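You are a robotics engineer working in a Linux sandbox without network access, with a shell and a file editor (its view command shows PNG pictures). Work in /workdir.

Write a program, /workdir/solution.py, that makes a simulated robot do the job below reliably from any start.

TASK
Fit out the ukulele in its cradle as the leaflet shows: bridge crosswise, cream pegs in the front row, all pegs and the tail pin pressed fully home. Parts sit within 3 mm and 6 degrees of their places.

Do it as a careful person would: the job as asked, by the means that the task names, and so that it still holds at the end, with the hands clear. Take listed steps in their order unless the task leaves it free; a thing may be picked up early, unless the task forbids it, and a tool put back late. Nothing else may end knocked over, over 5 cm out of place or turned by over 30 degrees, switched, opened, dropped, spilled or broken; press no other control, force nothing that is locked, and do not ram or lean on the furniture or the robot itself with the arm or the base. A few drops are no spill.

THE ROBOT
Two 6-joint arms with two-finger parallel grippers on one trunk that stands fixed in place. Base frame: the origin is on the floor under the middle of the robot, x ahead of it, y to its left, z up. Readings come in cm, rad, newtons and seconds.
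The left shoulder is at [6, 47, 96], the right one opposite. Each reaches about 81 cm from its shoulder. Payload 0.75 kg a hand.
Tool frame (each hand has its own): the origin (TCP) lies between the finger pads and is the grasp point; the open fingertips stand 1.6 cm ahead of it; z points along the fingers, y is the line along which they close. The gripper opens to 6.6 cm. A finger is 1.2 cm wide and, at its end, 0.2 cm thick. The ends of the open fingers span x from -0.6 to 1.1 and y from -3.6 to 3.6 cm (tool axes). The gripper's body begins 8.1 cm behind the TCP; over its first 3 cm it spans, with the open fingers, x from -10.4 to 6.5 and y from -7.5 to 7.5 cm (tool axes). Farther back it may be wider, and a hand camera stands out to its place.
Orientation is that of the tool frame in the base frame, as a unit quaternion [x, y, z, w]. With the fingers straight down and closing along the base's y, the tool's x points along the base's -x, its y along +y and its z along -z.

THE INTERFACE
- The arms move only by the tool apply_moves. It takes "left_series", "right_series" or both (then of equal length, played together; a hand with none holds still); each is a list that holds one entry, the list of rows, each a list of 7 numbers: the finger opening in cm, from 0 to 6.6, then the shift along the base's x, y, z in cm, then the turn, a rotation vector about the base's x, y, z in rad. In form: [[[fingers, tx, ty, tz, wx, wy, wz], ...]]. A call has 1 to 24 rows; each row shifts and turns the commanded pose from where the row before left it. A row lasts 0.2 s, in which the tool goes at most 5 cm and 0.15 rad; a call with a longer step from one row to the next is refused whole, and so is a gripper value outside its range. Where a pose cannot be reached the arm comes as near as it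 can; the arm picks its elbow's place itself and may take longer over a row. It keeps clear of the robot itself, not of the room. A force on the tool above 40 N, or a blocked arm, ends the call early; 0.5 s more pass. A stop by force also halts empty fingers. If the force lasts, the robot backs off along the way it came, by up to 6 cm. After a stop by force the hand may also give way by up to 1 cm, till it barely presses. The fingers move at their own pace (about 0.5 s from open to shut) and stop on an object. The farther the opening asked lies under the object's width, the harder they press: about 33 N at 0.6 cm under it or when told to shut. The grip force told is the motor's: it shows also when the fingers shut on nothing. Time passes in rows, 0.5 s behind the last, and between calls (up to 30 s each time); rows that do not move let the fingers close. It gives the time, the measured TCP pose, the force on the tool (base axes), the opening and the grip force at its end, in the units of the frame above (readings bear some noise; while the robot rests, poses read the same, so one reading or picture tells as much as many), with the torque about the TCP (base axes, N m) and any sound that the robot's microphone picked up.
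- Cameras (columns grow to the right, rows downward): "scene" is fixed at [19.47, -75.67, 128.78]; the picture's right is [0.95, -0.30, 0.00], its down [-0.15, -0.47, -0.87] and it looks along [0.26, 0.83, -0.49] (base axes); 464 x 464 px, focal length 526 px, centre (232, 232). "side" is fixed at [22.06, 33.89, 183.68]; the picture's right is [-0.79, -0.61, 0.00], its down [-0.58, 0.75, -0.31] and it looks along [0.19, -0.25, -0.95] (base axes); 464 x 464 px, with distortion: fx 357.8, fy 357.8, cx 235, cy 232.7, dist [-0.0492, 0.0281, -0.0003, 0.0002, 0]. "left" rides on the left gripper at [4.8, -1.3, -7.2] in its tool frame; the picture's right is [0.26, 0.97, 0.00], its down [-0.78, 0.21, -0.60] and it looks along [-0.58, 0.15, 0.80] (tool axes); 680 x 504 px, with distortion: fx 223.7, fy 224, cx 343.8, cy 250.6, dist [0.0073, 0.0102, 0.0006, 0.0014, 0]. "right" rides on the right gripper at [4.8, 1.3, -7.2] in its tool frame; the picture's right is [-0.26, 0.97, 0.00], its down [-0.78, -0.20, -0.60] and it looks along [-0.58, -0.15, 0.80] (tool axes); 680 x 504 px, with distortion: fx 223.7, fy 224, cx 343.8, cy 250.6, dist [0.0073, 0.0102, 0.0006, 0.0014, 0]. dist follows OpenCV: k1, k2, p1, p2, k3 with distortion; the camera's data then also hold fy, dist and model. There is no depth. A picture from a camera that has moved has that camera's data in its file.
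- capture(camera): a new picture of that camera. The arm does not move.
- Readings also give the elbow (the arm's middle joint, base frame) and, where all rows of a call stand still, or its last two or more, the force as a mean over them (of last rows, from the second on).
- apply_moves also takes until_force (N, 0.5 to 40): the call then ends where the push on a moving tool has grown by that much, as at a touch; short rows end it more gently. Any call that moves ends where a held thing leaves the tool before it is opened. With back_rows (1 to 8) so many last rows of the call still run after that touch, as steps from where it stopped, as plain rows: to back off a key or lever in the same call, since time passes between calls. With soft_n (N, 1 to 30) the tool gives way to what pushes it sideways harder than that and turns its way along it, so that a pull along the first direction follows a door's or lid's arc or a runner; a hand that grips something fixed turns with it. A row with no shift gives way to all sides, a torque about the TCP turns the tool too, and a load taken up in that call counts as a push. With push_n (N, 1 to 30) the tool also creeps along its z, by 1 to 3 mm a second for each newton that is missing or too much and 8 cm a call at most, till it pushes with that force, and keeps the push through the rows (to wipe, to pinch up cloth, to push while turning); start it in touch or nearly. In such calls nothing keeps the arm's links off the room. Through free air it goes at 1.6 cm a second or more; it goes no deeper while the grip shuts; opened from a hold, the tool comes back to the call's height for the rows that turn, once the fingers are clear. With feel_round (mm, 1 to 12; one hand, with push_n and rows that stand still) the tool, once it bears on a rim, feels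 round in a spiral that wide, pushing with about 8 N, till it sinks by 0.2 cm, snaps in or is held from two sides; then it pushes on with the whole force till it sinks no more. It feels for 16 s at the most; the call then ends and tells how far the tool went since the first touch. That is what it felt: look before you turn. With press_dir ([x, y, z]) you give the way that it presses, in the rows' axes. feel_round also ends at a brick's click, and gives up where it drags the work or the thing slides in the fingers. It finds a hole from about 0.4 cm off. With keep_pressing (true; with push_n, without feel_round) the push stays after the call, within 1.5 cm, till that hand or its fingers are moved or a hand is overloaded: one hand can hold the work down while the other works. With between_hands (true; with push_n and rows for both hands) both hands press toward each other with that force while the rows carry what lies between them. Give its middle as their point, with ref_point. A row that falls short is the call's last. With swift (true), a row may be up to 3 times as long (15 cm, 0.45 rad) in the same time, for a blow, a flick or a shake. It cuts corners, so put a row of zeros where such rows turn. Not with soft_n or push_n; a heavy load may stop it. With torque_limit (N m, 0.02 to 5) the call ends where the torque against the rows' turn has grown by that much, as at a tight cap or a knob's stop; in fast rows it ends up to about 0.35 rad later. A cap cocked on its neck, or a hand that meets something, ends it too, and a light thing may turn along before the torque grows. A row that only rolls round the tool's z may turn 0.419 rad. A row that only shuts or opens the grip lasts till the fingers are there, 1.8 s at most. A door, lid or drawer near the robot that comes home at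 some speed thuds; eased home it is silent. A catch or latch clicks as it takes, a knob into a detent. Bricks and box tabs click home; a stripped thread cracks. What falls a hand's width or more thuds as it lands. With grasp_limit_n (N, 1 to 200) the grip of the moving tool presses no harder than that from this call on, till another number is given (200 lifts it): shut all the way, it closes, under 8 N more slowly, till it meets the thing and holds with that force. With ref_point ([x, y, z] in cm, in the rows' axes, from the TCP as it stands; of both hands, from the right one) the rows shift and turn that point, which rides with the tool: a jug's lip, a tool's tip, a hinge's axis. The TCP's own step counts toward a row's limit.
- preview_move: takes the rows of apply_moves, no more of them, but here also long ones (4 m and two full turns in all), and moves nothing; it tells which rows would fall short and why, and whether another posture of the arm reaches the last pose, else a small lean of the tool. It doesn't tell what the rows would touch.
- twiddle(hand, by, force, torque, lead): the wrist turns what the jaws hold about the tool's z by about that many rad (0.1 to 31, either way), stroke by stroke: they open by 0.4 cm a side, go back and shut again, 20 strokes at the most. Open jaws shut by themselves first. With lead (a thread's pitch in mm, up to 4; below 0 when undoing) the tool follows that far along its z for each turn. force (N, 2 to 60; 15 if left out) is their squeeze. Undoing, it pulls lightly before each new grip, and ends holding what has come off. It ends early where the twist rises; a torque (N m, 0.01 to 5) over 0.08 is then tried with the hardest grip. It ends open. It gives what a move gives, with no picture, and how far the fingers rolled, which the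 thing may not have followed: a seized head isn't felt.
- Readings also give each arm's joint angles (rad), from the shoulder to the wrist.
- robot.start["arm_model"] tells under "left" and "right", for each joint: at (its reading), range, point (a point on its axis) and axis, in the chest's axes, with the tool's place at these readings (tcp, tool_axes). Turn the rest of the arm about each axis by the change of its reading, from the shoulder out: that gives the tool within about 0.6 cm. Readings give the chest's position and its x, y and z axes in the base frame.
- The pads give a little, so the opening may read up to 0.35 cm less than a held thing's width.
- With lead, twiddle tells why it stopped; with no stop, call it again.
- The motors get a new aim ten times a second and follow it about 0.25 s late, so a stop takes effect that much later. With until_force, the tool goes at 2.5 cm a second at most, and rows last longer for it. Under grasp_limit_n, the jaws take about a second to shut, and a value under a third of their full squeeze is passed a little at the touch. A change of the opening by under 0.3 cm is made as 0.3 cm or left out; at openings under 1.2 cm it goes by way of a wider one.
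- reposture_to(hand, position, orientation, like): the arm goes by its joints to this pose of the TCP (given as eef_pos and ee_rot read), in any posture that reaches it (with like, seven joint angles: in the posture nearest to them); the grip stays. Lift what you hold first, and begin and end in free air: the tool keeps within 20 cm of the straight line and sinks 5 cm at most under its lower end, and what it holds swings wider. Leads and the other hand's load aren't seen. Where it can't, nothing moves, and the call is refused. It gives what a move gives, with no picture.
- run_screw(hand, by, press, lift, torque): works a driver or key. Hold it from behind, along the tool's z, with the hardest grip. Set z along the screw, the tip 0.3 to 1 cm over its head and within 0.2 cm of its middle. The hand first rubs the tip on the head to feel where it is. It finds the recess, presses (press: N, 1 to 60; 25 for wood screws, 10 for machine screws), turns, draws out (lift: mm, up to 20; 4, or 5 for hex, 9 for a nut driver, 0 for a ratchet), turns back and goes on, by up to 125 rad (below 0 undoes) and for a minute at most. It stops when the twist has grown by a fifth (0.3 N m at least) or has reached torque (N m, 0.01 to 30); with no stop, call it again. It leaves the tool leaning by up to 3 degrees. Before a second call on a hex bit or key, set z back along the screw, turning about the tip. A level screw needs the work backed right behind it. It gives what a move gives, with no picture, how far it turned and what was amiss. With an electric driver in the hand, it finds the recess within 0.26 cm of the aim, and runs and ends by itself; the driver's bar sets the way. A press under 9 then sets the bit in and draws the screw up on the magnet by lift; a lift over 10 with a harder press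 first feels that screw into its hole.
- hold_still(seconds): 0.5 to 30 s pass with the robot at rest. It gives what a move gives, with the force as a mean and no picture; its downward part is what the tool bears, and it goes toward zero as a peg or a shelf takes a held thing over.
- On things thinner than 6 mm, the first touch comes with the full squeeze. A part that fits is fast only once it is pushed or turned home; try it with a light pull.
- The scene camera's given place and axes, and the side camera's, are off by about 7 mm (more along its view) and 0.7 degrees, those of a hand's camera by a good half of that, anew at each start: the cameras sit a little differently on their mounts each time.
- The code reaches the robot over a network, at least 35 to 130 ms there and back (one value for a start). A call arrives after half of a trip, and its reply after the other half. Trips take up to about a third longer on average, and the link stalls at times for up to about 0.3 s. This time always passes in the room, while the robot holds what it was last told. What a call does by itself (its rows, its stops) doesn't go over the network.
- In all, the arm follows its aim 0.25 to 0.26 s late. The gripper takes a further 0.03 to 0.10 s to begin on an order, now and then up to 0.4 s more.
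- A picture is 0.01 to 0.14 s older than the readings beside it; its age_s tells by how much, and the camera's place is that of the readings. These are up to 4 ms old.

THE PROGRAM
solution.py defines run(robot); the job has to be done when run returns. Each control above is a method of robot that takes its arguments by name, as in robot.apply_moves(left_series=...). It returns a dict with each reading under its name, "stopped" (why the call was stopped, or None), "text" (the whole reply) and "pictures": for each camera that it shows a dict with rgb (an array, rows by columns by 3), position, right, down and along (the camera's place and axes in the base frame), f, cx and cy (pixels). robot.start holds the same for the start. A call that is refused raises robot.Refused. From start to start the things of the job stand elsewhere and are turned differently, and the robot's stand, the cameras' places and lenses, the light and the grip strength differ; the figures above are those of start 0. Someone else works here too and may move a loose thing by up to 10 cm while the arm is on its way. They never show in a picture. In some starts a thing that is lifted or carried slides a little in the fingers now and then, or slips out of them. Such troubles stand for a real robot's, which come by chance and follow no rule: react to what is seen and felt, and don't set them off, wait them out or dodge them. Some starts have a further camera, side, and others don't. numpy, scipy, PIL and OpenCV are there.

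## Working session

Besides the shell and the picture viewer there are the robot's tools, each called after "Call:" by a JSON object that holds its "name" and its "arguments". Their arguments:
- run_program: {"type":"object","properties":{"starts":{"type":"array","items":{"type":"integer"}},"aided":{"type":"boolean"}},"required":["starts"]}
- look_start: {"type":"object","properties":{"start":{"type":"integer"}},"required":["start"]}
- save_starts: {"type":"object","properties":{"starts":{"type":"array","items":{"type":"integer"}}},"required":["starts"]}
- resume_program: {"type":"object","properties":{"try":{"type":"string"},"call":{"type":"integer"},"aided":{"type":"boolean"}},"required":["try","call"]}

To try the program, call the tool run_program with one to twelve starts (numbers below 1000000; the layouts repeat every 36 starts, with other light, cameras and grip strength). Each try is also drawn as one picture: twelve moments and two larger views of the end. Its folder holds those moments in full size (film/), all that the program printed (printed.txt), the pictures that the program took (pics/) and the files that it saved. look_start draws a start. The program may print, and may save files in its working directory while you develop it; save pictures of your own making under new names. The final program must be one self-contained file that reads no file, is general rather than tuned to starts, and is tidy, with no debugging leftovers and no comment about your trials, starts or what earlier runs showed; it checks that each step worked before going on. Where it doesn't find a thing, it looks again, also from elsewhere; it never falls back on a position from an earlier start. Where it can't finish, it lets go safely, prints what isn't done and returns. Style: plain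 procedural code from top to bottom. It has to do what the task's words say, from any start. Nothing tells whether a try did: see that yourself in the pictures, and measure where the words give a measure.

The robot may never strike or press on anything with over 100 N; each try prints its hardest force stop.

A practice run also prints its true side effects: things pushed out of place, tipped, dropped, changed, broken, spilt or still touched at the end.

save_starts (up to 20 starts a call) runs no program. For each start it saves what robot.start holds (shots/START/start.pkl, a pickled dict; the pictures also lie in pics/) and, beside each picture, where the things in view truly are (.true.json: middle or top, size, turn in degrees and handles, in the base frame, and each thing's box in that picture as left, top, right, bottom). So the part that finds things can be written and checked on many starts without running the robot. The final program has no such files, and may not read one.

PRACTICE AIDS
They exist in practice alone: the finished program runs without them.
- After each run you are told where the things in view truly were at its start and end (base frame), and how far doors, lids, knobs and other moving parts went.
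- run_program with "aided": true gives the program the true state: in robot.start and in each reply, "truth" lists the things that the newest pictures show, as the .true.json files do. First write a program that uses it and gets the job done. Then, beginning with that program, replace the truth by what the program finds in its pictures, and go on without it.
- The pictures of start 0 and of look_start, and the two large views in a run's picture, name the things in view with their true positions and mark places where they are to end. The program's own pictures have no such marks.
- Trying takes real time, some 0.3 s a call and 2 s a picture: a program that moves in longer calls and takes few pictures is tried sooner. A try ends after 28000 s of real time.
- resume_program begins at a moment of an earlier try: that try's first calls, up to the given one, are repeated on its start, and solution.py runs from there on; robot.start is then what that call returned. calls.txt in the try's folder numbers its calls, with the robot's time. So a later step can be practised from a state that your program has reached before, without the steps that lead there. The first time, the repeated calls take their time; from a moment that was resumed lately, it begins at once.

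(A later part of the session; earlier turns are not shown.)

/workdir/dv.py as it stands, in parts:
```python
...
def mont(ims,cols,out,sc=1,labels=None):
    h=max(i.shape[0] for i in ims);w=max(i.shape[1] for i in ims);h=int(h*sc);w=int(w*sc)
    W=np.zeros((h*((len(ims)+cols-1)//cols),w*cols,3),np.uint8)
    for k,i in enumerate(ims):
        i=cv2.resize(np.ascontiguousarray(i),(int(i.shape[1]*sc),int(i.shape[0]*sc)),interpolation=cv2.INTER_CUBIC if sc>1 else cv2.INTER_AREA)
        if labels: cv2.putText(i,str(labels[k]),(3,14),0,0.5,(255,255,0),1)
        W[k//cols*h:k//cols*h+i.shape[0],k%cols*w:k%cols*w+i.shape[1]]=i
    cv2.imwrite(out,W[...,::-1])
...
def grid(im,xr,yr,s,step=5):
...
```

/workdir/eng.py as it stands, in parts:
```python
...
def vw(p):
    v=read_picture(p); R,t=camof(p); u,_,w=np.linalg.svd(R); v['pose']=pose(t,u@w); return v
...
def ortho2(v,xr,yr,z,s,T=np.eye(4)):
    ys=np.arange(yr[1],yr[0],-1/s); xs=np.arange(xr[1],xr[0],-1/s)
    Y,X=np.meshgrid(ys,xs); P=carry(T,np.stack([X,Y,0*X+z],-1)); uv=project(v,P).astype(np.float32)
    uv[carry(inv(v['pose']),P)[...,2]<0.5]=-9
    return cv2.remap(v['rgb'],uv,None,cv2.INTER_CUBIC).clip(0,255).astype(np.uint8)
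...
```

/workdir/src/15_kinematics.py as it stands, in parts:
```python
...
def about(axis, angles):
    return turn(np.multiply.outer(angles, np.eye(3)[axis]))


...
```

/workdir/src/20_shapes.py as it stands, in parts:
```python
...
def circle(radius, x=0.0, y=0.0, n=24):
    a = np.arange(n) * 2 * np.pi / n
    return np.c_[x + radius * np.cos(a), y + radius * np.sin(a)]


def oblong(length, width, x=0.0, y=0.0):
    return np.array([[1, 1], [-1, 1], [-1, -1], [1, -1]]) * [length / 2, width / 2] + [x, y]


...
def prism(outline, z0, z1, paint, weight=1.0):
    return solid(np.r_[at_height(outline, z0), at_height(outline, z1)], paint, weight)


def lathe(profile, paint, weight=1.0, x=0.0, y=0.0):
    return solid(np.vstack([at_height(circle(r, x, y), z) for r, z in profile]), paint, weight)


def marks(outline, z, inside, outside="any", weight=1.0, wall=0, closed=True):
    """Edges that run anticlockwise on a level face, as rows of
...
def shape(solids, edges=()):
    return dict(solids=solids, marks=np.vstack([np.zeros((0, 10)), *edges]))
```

View /workdir/v/m.png

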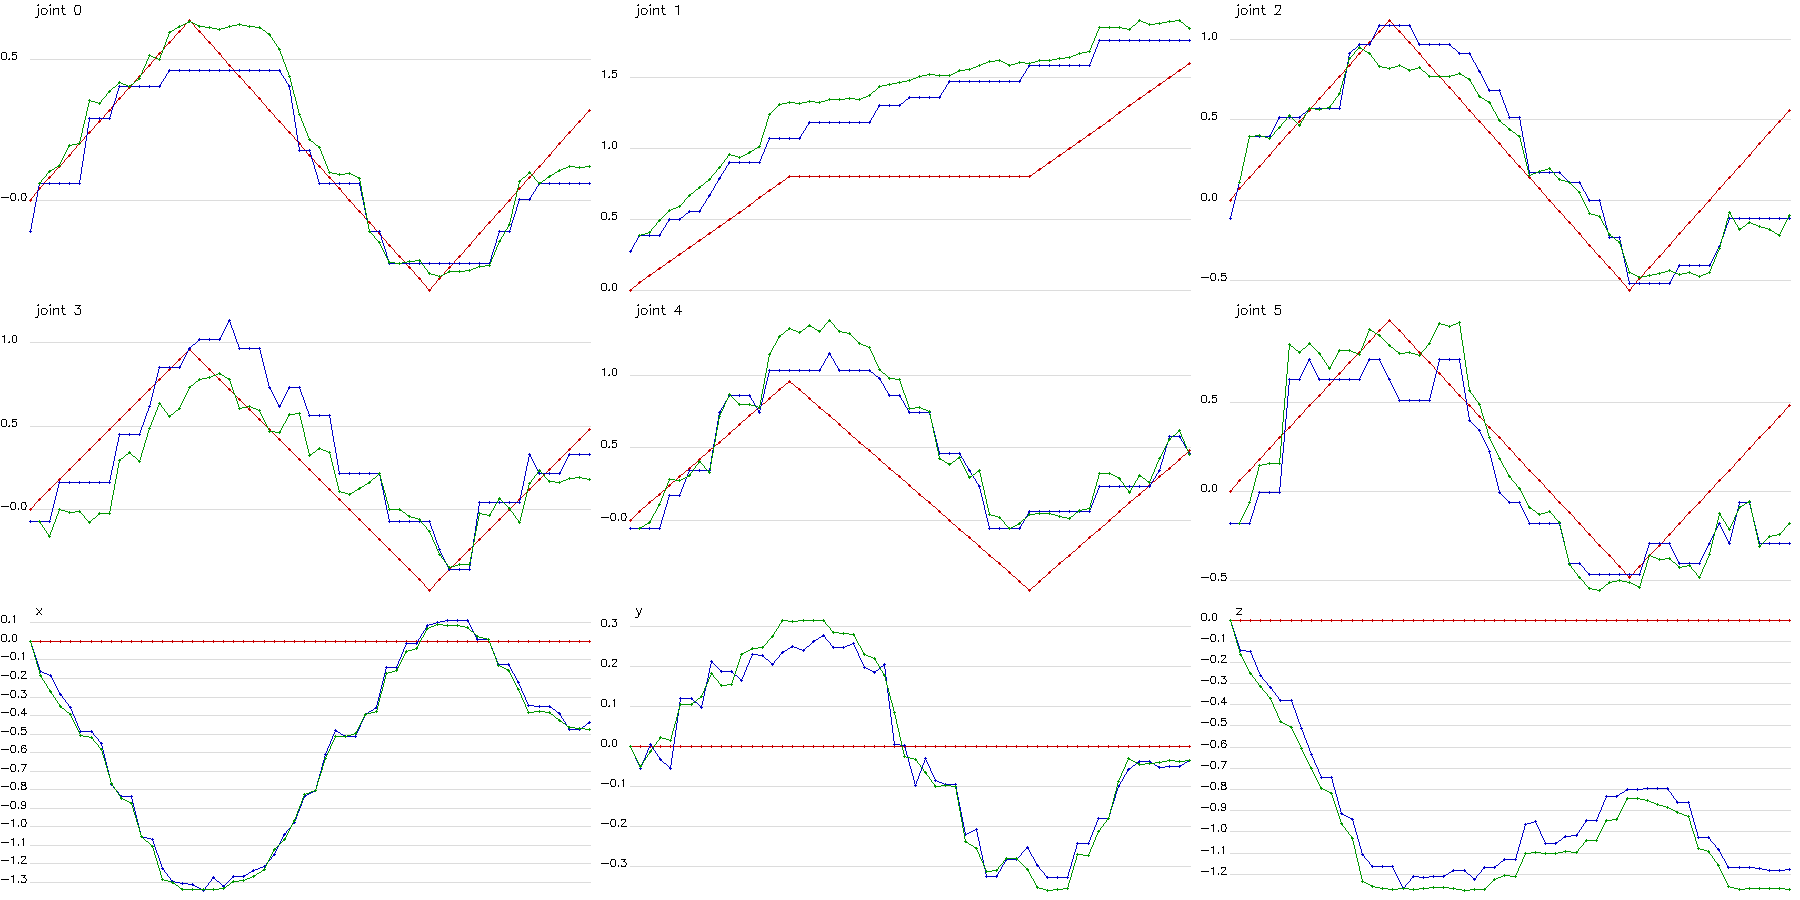

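```bash
cd /workdir; cat >> src/35_things.py <<'E'
def peg_shape(paint):
    return shape([lathe([(0.4, 0), (0.4, 1.35)], paint), lathe([(0.675, 1.35), (0.675, 1.56)], paint), lathe([(0.36, 1.56), (0.36, 2.39)], paint),
                  lathe([(0.64, 2.39), (0.8, 2.57), (0.8, 3.62), (0.54, 3.9)], paint)])


def pin_shape():
    return shape([lathe([(0.4, 0), (0.4, 1.35)], "brass"), lathe([(0.68, 1.35), (0.68, 1.6)], "brass"),
                  lathe([(0.68, 1.7), (0.9, 2.0), (0.9, 2.85), (0.565, 3.2)], "brass")])


def medallion_shape():
    angles = np.arange(7, 18) * np.pi / 6
    petal = np.c_[0.72 + 0.45 * np.cos(angles), 0.26 * np.sin(angles)]
    return shape([lathe([(1.4, 0), (1.4, 1.2), (1.23, 1.4)], "teal", 0.5)],
                 [marks(petal @ about(2, k * np.pi / 3)[:2, :2], 1.4, "petal", closed=False) for k in range(6)])


def soundboard_shape():
    return shape([prism(circle(5, n=48), 0, 0.6, "wood"), prism(oblong(5.4, 1.8), 0.6, 1.8, "brown")],
                 [marks(oblong(4.47, 0.48), 1.8, "ink", weight=0.5)])


def fretboard_shape():
    return shape([prism(oblong(4.2, 20.4), 0, 0.8, "brown")], [marks(circle(0.345, 0, y, 12), 0.8, "ink") for y in (6.65, -6.35)])


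def rack_shape():
    return shape([prism(oblong(9.43, 23.9), 0, 1.75, "wood")])


def block_shape():
    return shape([prism(oblong(6, 10), 0, 1.0, "wood")], [marks(oblong(3.65, 0.9, 0, -3), 1.0, "any", "wood", 0.5)])


E
cat > t.py <<'E'
exec(open('/workdir/eng.py').read())
import json
ims=[]
for n in (0,1,3,5,7,11,15,21,27,29,31,35):
    st=pickle.load(open(f'shots/{n}/start.pkl','rb')); p=st['pictures']['scene']; ims.append(p['rgb']); print(n,p['position'],p['along'],round(p['f']))
mont(ims,4,'v/m.png')
print([t['name'] for t in json.load(open('shots/0/pics/000_side.true.json'))['things']]); print(json.load(open('shots/0/pics/000_side.true.json'))['things'][0])
E
python3 t.py
```

```text
0 [ 19.47 -75.67 128.78] [ 0.264  0.828 -0.495] 526
1 [ 19.7  133.45 119.67] [ 0.23  -0.936 -0.266] 637
3 [  7.12 -97.61 109.75] [ 0.398  0.879 -0.262] 539
5 [ 27.13  86.66 109.53] [ 0.175 -0.94  -0.291] 563
7 [ 12.12 117.69 118.75] [ 0.281 -0.92  -0.271] 637
11 [ -2.69 -94.81 107.43] [ 0.519  0.825 -0.224] 623
15 [  -1.51 -131.91  132.3 ] [ 0.344  0.865 -0.365] 637
21 [  9.97 -93.01 114.8 ] [ 0.337  0.867 -0.369] 540
27 [  9.17 -79.53 105.93] [ 0.394  0.887 -0.24 ] 580
29 [ 13.26  90.01 113.83] [ 0.296 -0.899 -0.322] 538
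31 [ 16.88 110.99 113.63] [ 0.21  -0.951 -0.225] 637
35 [  2.04 -89.44 111.22] [ 0.435  0.851 -0.294] 586
['round soundboard', 'cream bone saddle', 'black string nut', 'dark fretboard', 'shell medallion', 'shell medallion', 'cream tuning peg', 'cream tuning peg', 'cream tuning peg', 'cream tuning peg', 'black tuning peg', 'black tuning peg', 'black tuning peg', 'black tuning peg', 'brass tail pin']
{'name': 'round soundboard', 'centre': [57.1, 50.2, 74.9], 'size': [10.0, 10.0, 1.8], 'yaw': 24.0, 'tilt': 0, 'foot_top_z': [74.0, 75.8], 'box': [92, 302, 126, 336]}
```

View /workdir/v/m.png

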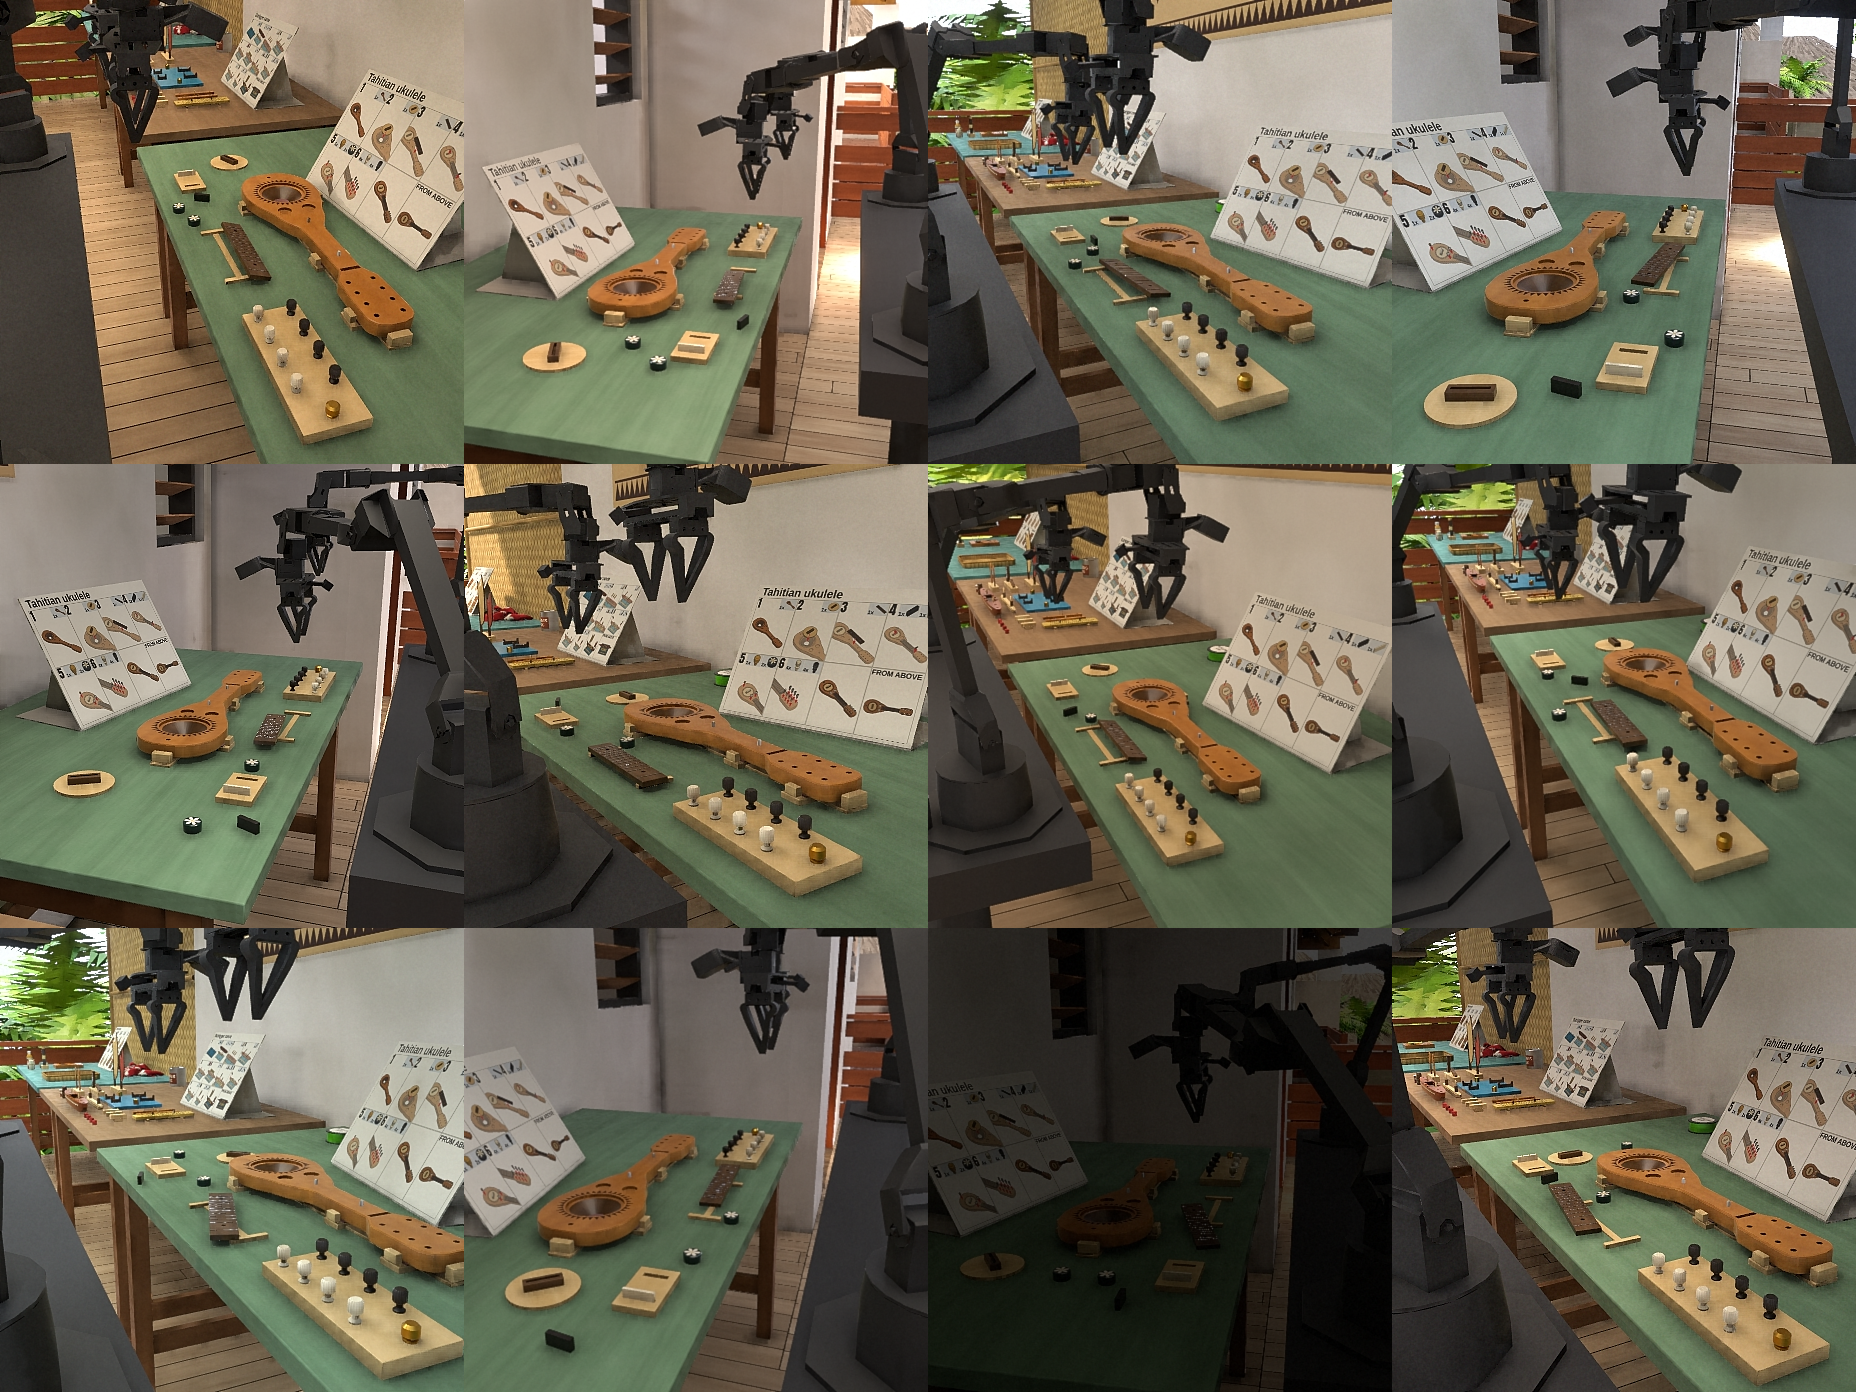

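```bash
cd /workdir; cat > t.py <<'E'
exec(open('/workdir/eng.py').read())
for n in range(40):
    st=pickle.load(open(f'shots/{n}/start.pkl','rb')); s=''
    for c in('scene','side','left','right'):
        im=st['pictures'][c]['rgb'][::3,::3].reshape(-1,3).astype(float); l=np.log(im+3); g=(2*l[:,1]-l[:,0]-l[:,2]>.25)&(l[:,1]>l[:,0]+.03)&(im[:,1]>15)
        s+=f' {c[:2]} {np.median(im[g],0).astype(int)} {g.mean():.2f}'
    print(n,s,st['left_eef_pos'],st['right_eef_pos'])
E
python3 t.py | sed 's/  */ /g'
```

```text
0 sc [100 115 81] 0.23 si [ 95 112 81] 0.23 le [105 126 93] 0.13 ri [ 97 117 86] 0.15 [26.46, 11.99, 108.5] [26.8, -11.15, 107.6]
1 sc [118 135 100] 0.23 si [ 97 112 84] 0.24 le [116 132 98] 0.28 ri [105 122 92] 0.21 [39.1, 14.83, 96.83] [36.73, -20.04, 99.69]
2 sc [ 86 100 72] 0.31 si [ 92 109 83] 0.33 le [103 116 86] 0.18 ri [83 95 67] 0.20 [33.6, 11.07, 101.17] [36.98, -19.56, 103.66]
3 sc [ 94 117 91] 0.26 si [ 99 115 89] 0.34 le [ 99 122 96] 0.30 ri [ 94 116 92] 0.20 [35.18, 3.29, 96.71] [31.34, -32.89, 102.92]
4 sc [107 133 100] 0.30 si [112 141 108] 0.29 le [ 97 120 90] 0.30 ri [110 135 102] 0.25 [35.08, 4.43, 96.81] [40.09, -41.55, 108.43]
5 sc [ 93 119 96] 0.26 si [ 84 110 86] 0.23 le [102 129 100] 0.28 ri [ 84 109 88] 0.25 [35.25, 2.91, 96.71] [41.26, -39.68, 105.58]
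6 sc [ 84 102 82] 0.29 si [72 85 66] 0.26 le [119 139 107] 0.27 ri [113 133 103] 0.27 [35.38, 1.23, 96.73] [41.32, -36.98, 101.03]
7 sc [105 128 97] 0.25 si [ 91 112 86] 0.36 le [ 91 112 87] 0.29 ri [ 93 113 90] 0.26 [35.36, 2.08, 96.67] [38.52, -37.33, 105.08]
8 sc [ 92 106 78] 0.27 si [ 91 104 74] 0.21 le [ 88 104 76] 0.13 ri [ 88 106 79] 0.19 [26.43, 11.92, 107.4] [35.62, -21.95, 105.48]
9 sc [81 98 75] 0.29 si [79 96 72] 0.22 le [ 96 115 89] 0.28 ri [101 121 92] 0.23 [35.31, 2.73, 99.75] [40.89, -40.33, 108.62]
10 sc [ 87 105 77] 0.31 si [84 96 67] 0.33 le [84 98 70] 0.20 ri [ 97 114 85] 0.24 [28.95, 2.06, 104.38] [34.69, -27.87, 107.1]
11 sc [ 91 108 79] 0.21 si [ 84 100 76] 0.31 le [134 152 111] 0.28 ri [ 92 110 82] 0.23 [35.23, 3.08, 96.75] [33.53, -30.89, 103.77]
12 sc [79 93 71] 0.27 si [ 87 103 79] 0.29 le [ 99 118 87] 0.17 ri [ 86 100 79] 0.25 [28.6, 4.59, 105.55] [38.94, -38.62, 103.81]
13 sc [120 137 97] 0.32 si [ 99 117 86] 0.28 le [124 143 102] 0.17 ri [110 125 88] 0.18 [32.89, 13.23, 105.17] [32.62, -13.73, 106.01]
14 sc [ 92 111 81] 0.25 si [80 91 66] 0.26 le [ 96 104 73] 0.27 ri [ 89 102 73] 0.23 [35.36, -0.16, 96.71] [33.12, -25.49, 106.39]
15 sc [ 91 106 76] 0.27 si [84 96 69] 0.27 le [115 135 98] 0.24 ri [ 88 102 75] 0.23 [29.04, 0.05, 104.08] [35.81, -38.84, 109.46]
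16 sc [ 83 104 80] 0.25 si [79 97 74] 0.27 le [ 87 110 85] 0.17 ri [75 97 78] 0.20 [32.85, 13.35, 105.47] [36.06, -21.17, 104.3]
17 sc [101 117 84] 0.26 si [ 87 101 74] 0.30 le [121 144 105] 0.32 ri [115 143 109] 0.25 [35.03, 5.05, 96.78] [37.42, -29.8, 101.12]
18 sc [ 79 100 85] 0.27 si [75 94 76] 0.21 le [ 94 116 97] 0.30 ri [ 81 101 85] 0.26 [35.37, 1.07, 96.62] [37.91, -42.36, 100.4]
19 sc [73 89 71] 0.24 si [67 97 81] 0.21 le [ 98 118 89] 0.23 ri [ 93 106 79] 0.28 [34.93, 5.75, 103.12] [41.79, -33.03, 100.25]
20 sc [73 90 70] 0.24 si [78 95 75] 0.19 le [ 96 120 94] 0.31 ri [ 80 100 80] 0.24 [35.39, 1.01, 96.64] [35.99, -31.01, 103.91]
21 sc [ 87 105 79] 0.25 si [79 97 74] 0.20 le [ 94 112 85] 0.30 ri [101 122 93] 0.23 [35.38, 1.44, 96.77] [35.23, -36.02, 103.6]
22 sc [ 87 105 78] 0.28 si [80 96 70] 0.25 le [ 95 113 83] 0.30 ri [ 92 117 89] 0.29 [35.41, 1.51, 96.74] [38.56, -33.47, 100.22]
23 sc [123 154 125] 0.32 si [120 151 121] 0.28 le [136 174 141] 0.16 ri [110 141 117] 0.22 [31.75, 15.74, 107.53] [36.84, -19.77, 99.05]
24 sc [ 94 111 83] 0.25 si [ 83 100 75] 0.17 le [106 122 91] 0.30 ri [ 90 108 83] 0.27 [35.37, 0.1, 96.73] [35.99, -28.91, 100.72]
25 sc [ 97 119 89] 0.28 si [ 93 111 83] 0.23 le [113 127 91] 0.25 ri [ 97 121 93] 0.24 [35.38, 2.56, 100.79] [38.73, -36.69, 107.2]
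26 sc [77 88 65] 0.25 si [ 90 107 81] 0.28 le [110 126 94] 0.26 ri [102 118 89] 0.23 [35.4, -0.18, 96.71] [42.18, -41.77, 108.33]
27 sc [102 129 97] 0.21 si [ 98 120 94] 0.26 le [107 129 100] 0.18 ri [104 127 99] 0.19 [34.72, 6.87, 102.05] [35.74, -21.73, 106.83]
28 sc [ 95 111 79] 0.27 si [ 87 103 74] 0.25 le [ 99 115 83] 0.19 ri [ 82 100 74] 0.26 [28.61, 4.74, 103.88] [41.94, -32.32, 106.04]
29 sc [ 84 102 79] 0.23 si [76 94 74] 0.30 le [ 82 101 77] 0.18 ri [ 85 105 84] 0.22 [28.62, 4.64, 105.2] [33.17, -29.72, 106.49]
30 sc [104 125 89] 0.27 si [103 118 86] 0.29 le [115 130 94] 0.27 ri [115 136 101] 0.26 [35.39, 0.4, 96.72] [39.31, -44.54, 101.69]
31 sc [18 24 15] 0.24 si [ 98 120 90] 0.34 le [ 98 116 84] 0.33 ri [ 95 124 96] 0.24 [35.34, -1.43, 96.5] [29.01, -38.77, 101.23]
32 sc [115 144 115] 0.29 si [117 144 116] 0.36 le [104 126 96] 0.13 ri [ 97 121 95] 0.20 [27.22, 10.12, 107.97] [36.41, -20.59, 99.35]
33 sc [118 132 93] 0.21 si [109 127 90] 0.32 le [107 118 81] 0.16 ri [120 131 89] 0.12 [32.62, 13.79, 102.29] [26.22, -12.39, 108.72]
34 sc [ 91 113 93] 0.24 si [ 96 119 97] 0.33 le [111 134 106] 0.28 ri [117 133 104] 0.19 [35.04, 5.02, 96.77] [33.77, -32.42, 104.79]
35 sc [ 94 112 81] 0.21 si [87 99 72] 0.31 le [138 157 120] 0.18 ri [105 122 93] 0.22 [28.98, 1.83, 104.75] [36.17, -35.56, 108.49]
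36 sc [ 96 120 90] 0.25 si [ 87 111 88] 0.32 le [ 92 115 88] 0.17 ri [ 91 107 79] 0.22 [32.57, 14.01, 102.9] [37.56, -18.36, 100.12]
37 sc [ 97 115 86] 0.28 si [ 94 110 84] 0.26 le [104 121 89] 0.20 ri [105 121 89] 0.16 [32.72, 13.46, 99.58] [31.67, -15.83, 102.98]
38 sc [ 86 105 84] 0.25 si [ 86 102 78] 0.29 le [104 132 101] 0.20 ri [ 91 112 91] 0.22 [33.86, 10.4, 103.08] [40.43, -23.34, 102.0]
39 sc [ 89 108 86] 0.28 si [ 84 104 80] 0.29 le [101 119 91] 0.30 ri [100 123 97] 0.23 [34.88, 5.52, 96.76] [33.3, -25.37, 109.11]
```

```bash
cd /workdir; cat > t.py <<'E'
exec(open('/workdir/eng.py').read())
ims=[]
for n in range(0,36,2):
    st=pickle.load(open(f'shots/{n}/start.pkl','rb')); v=vw(st['pictures']['side'])
    ims.append(grid(ortho2(v,(25,105),(-70,70),74,3.4),(25,105),(-70,70),3.4,20))
mont(ims,4,'v/m.png',1,list(range(0,36,2)))
st=pickle.load(open(f'shots/7/start.pkl','rb')); im=st['pictures']['scene']['rgb'][100:290,0:210]
cv2.imwrite('v/m2.png',cv2.resize(im,None,fx=5,fy=5,interpolation=cv2.INTER_CUBIC)[...,::-1])
E
python3 t.py
```

```text
(no output)
```

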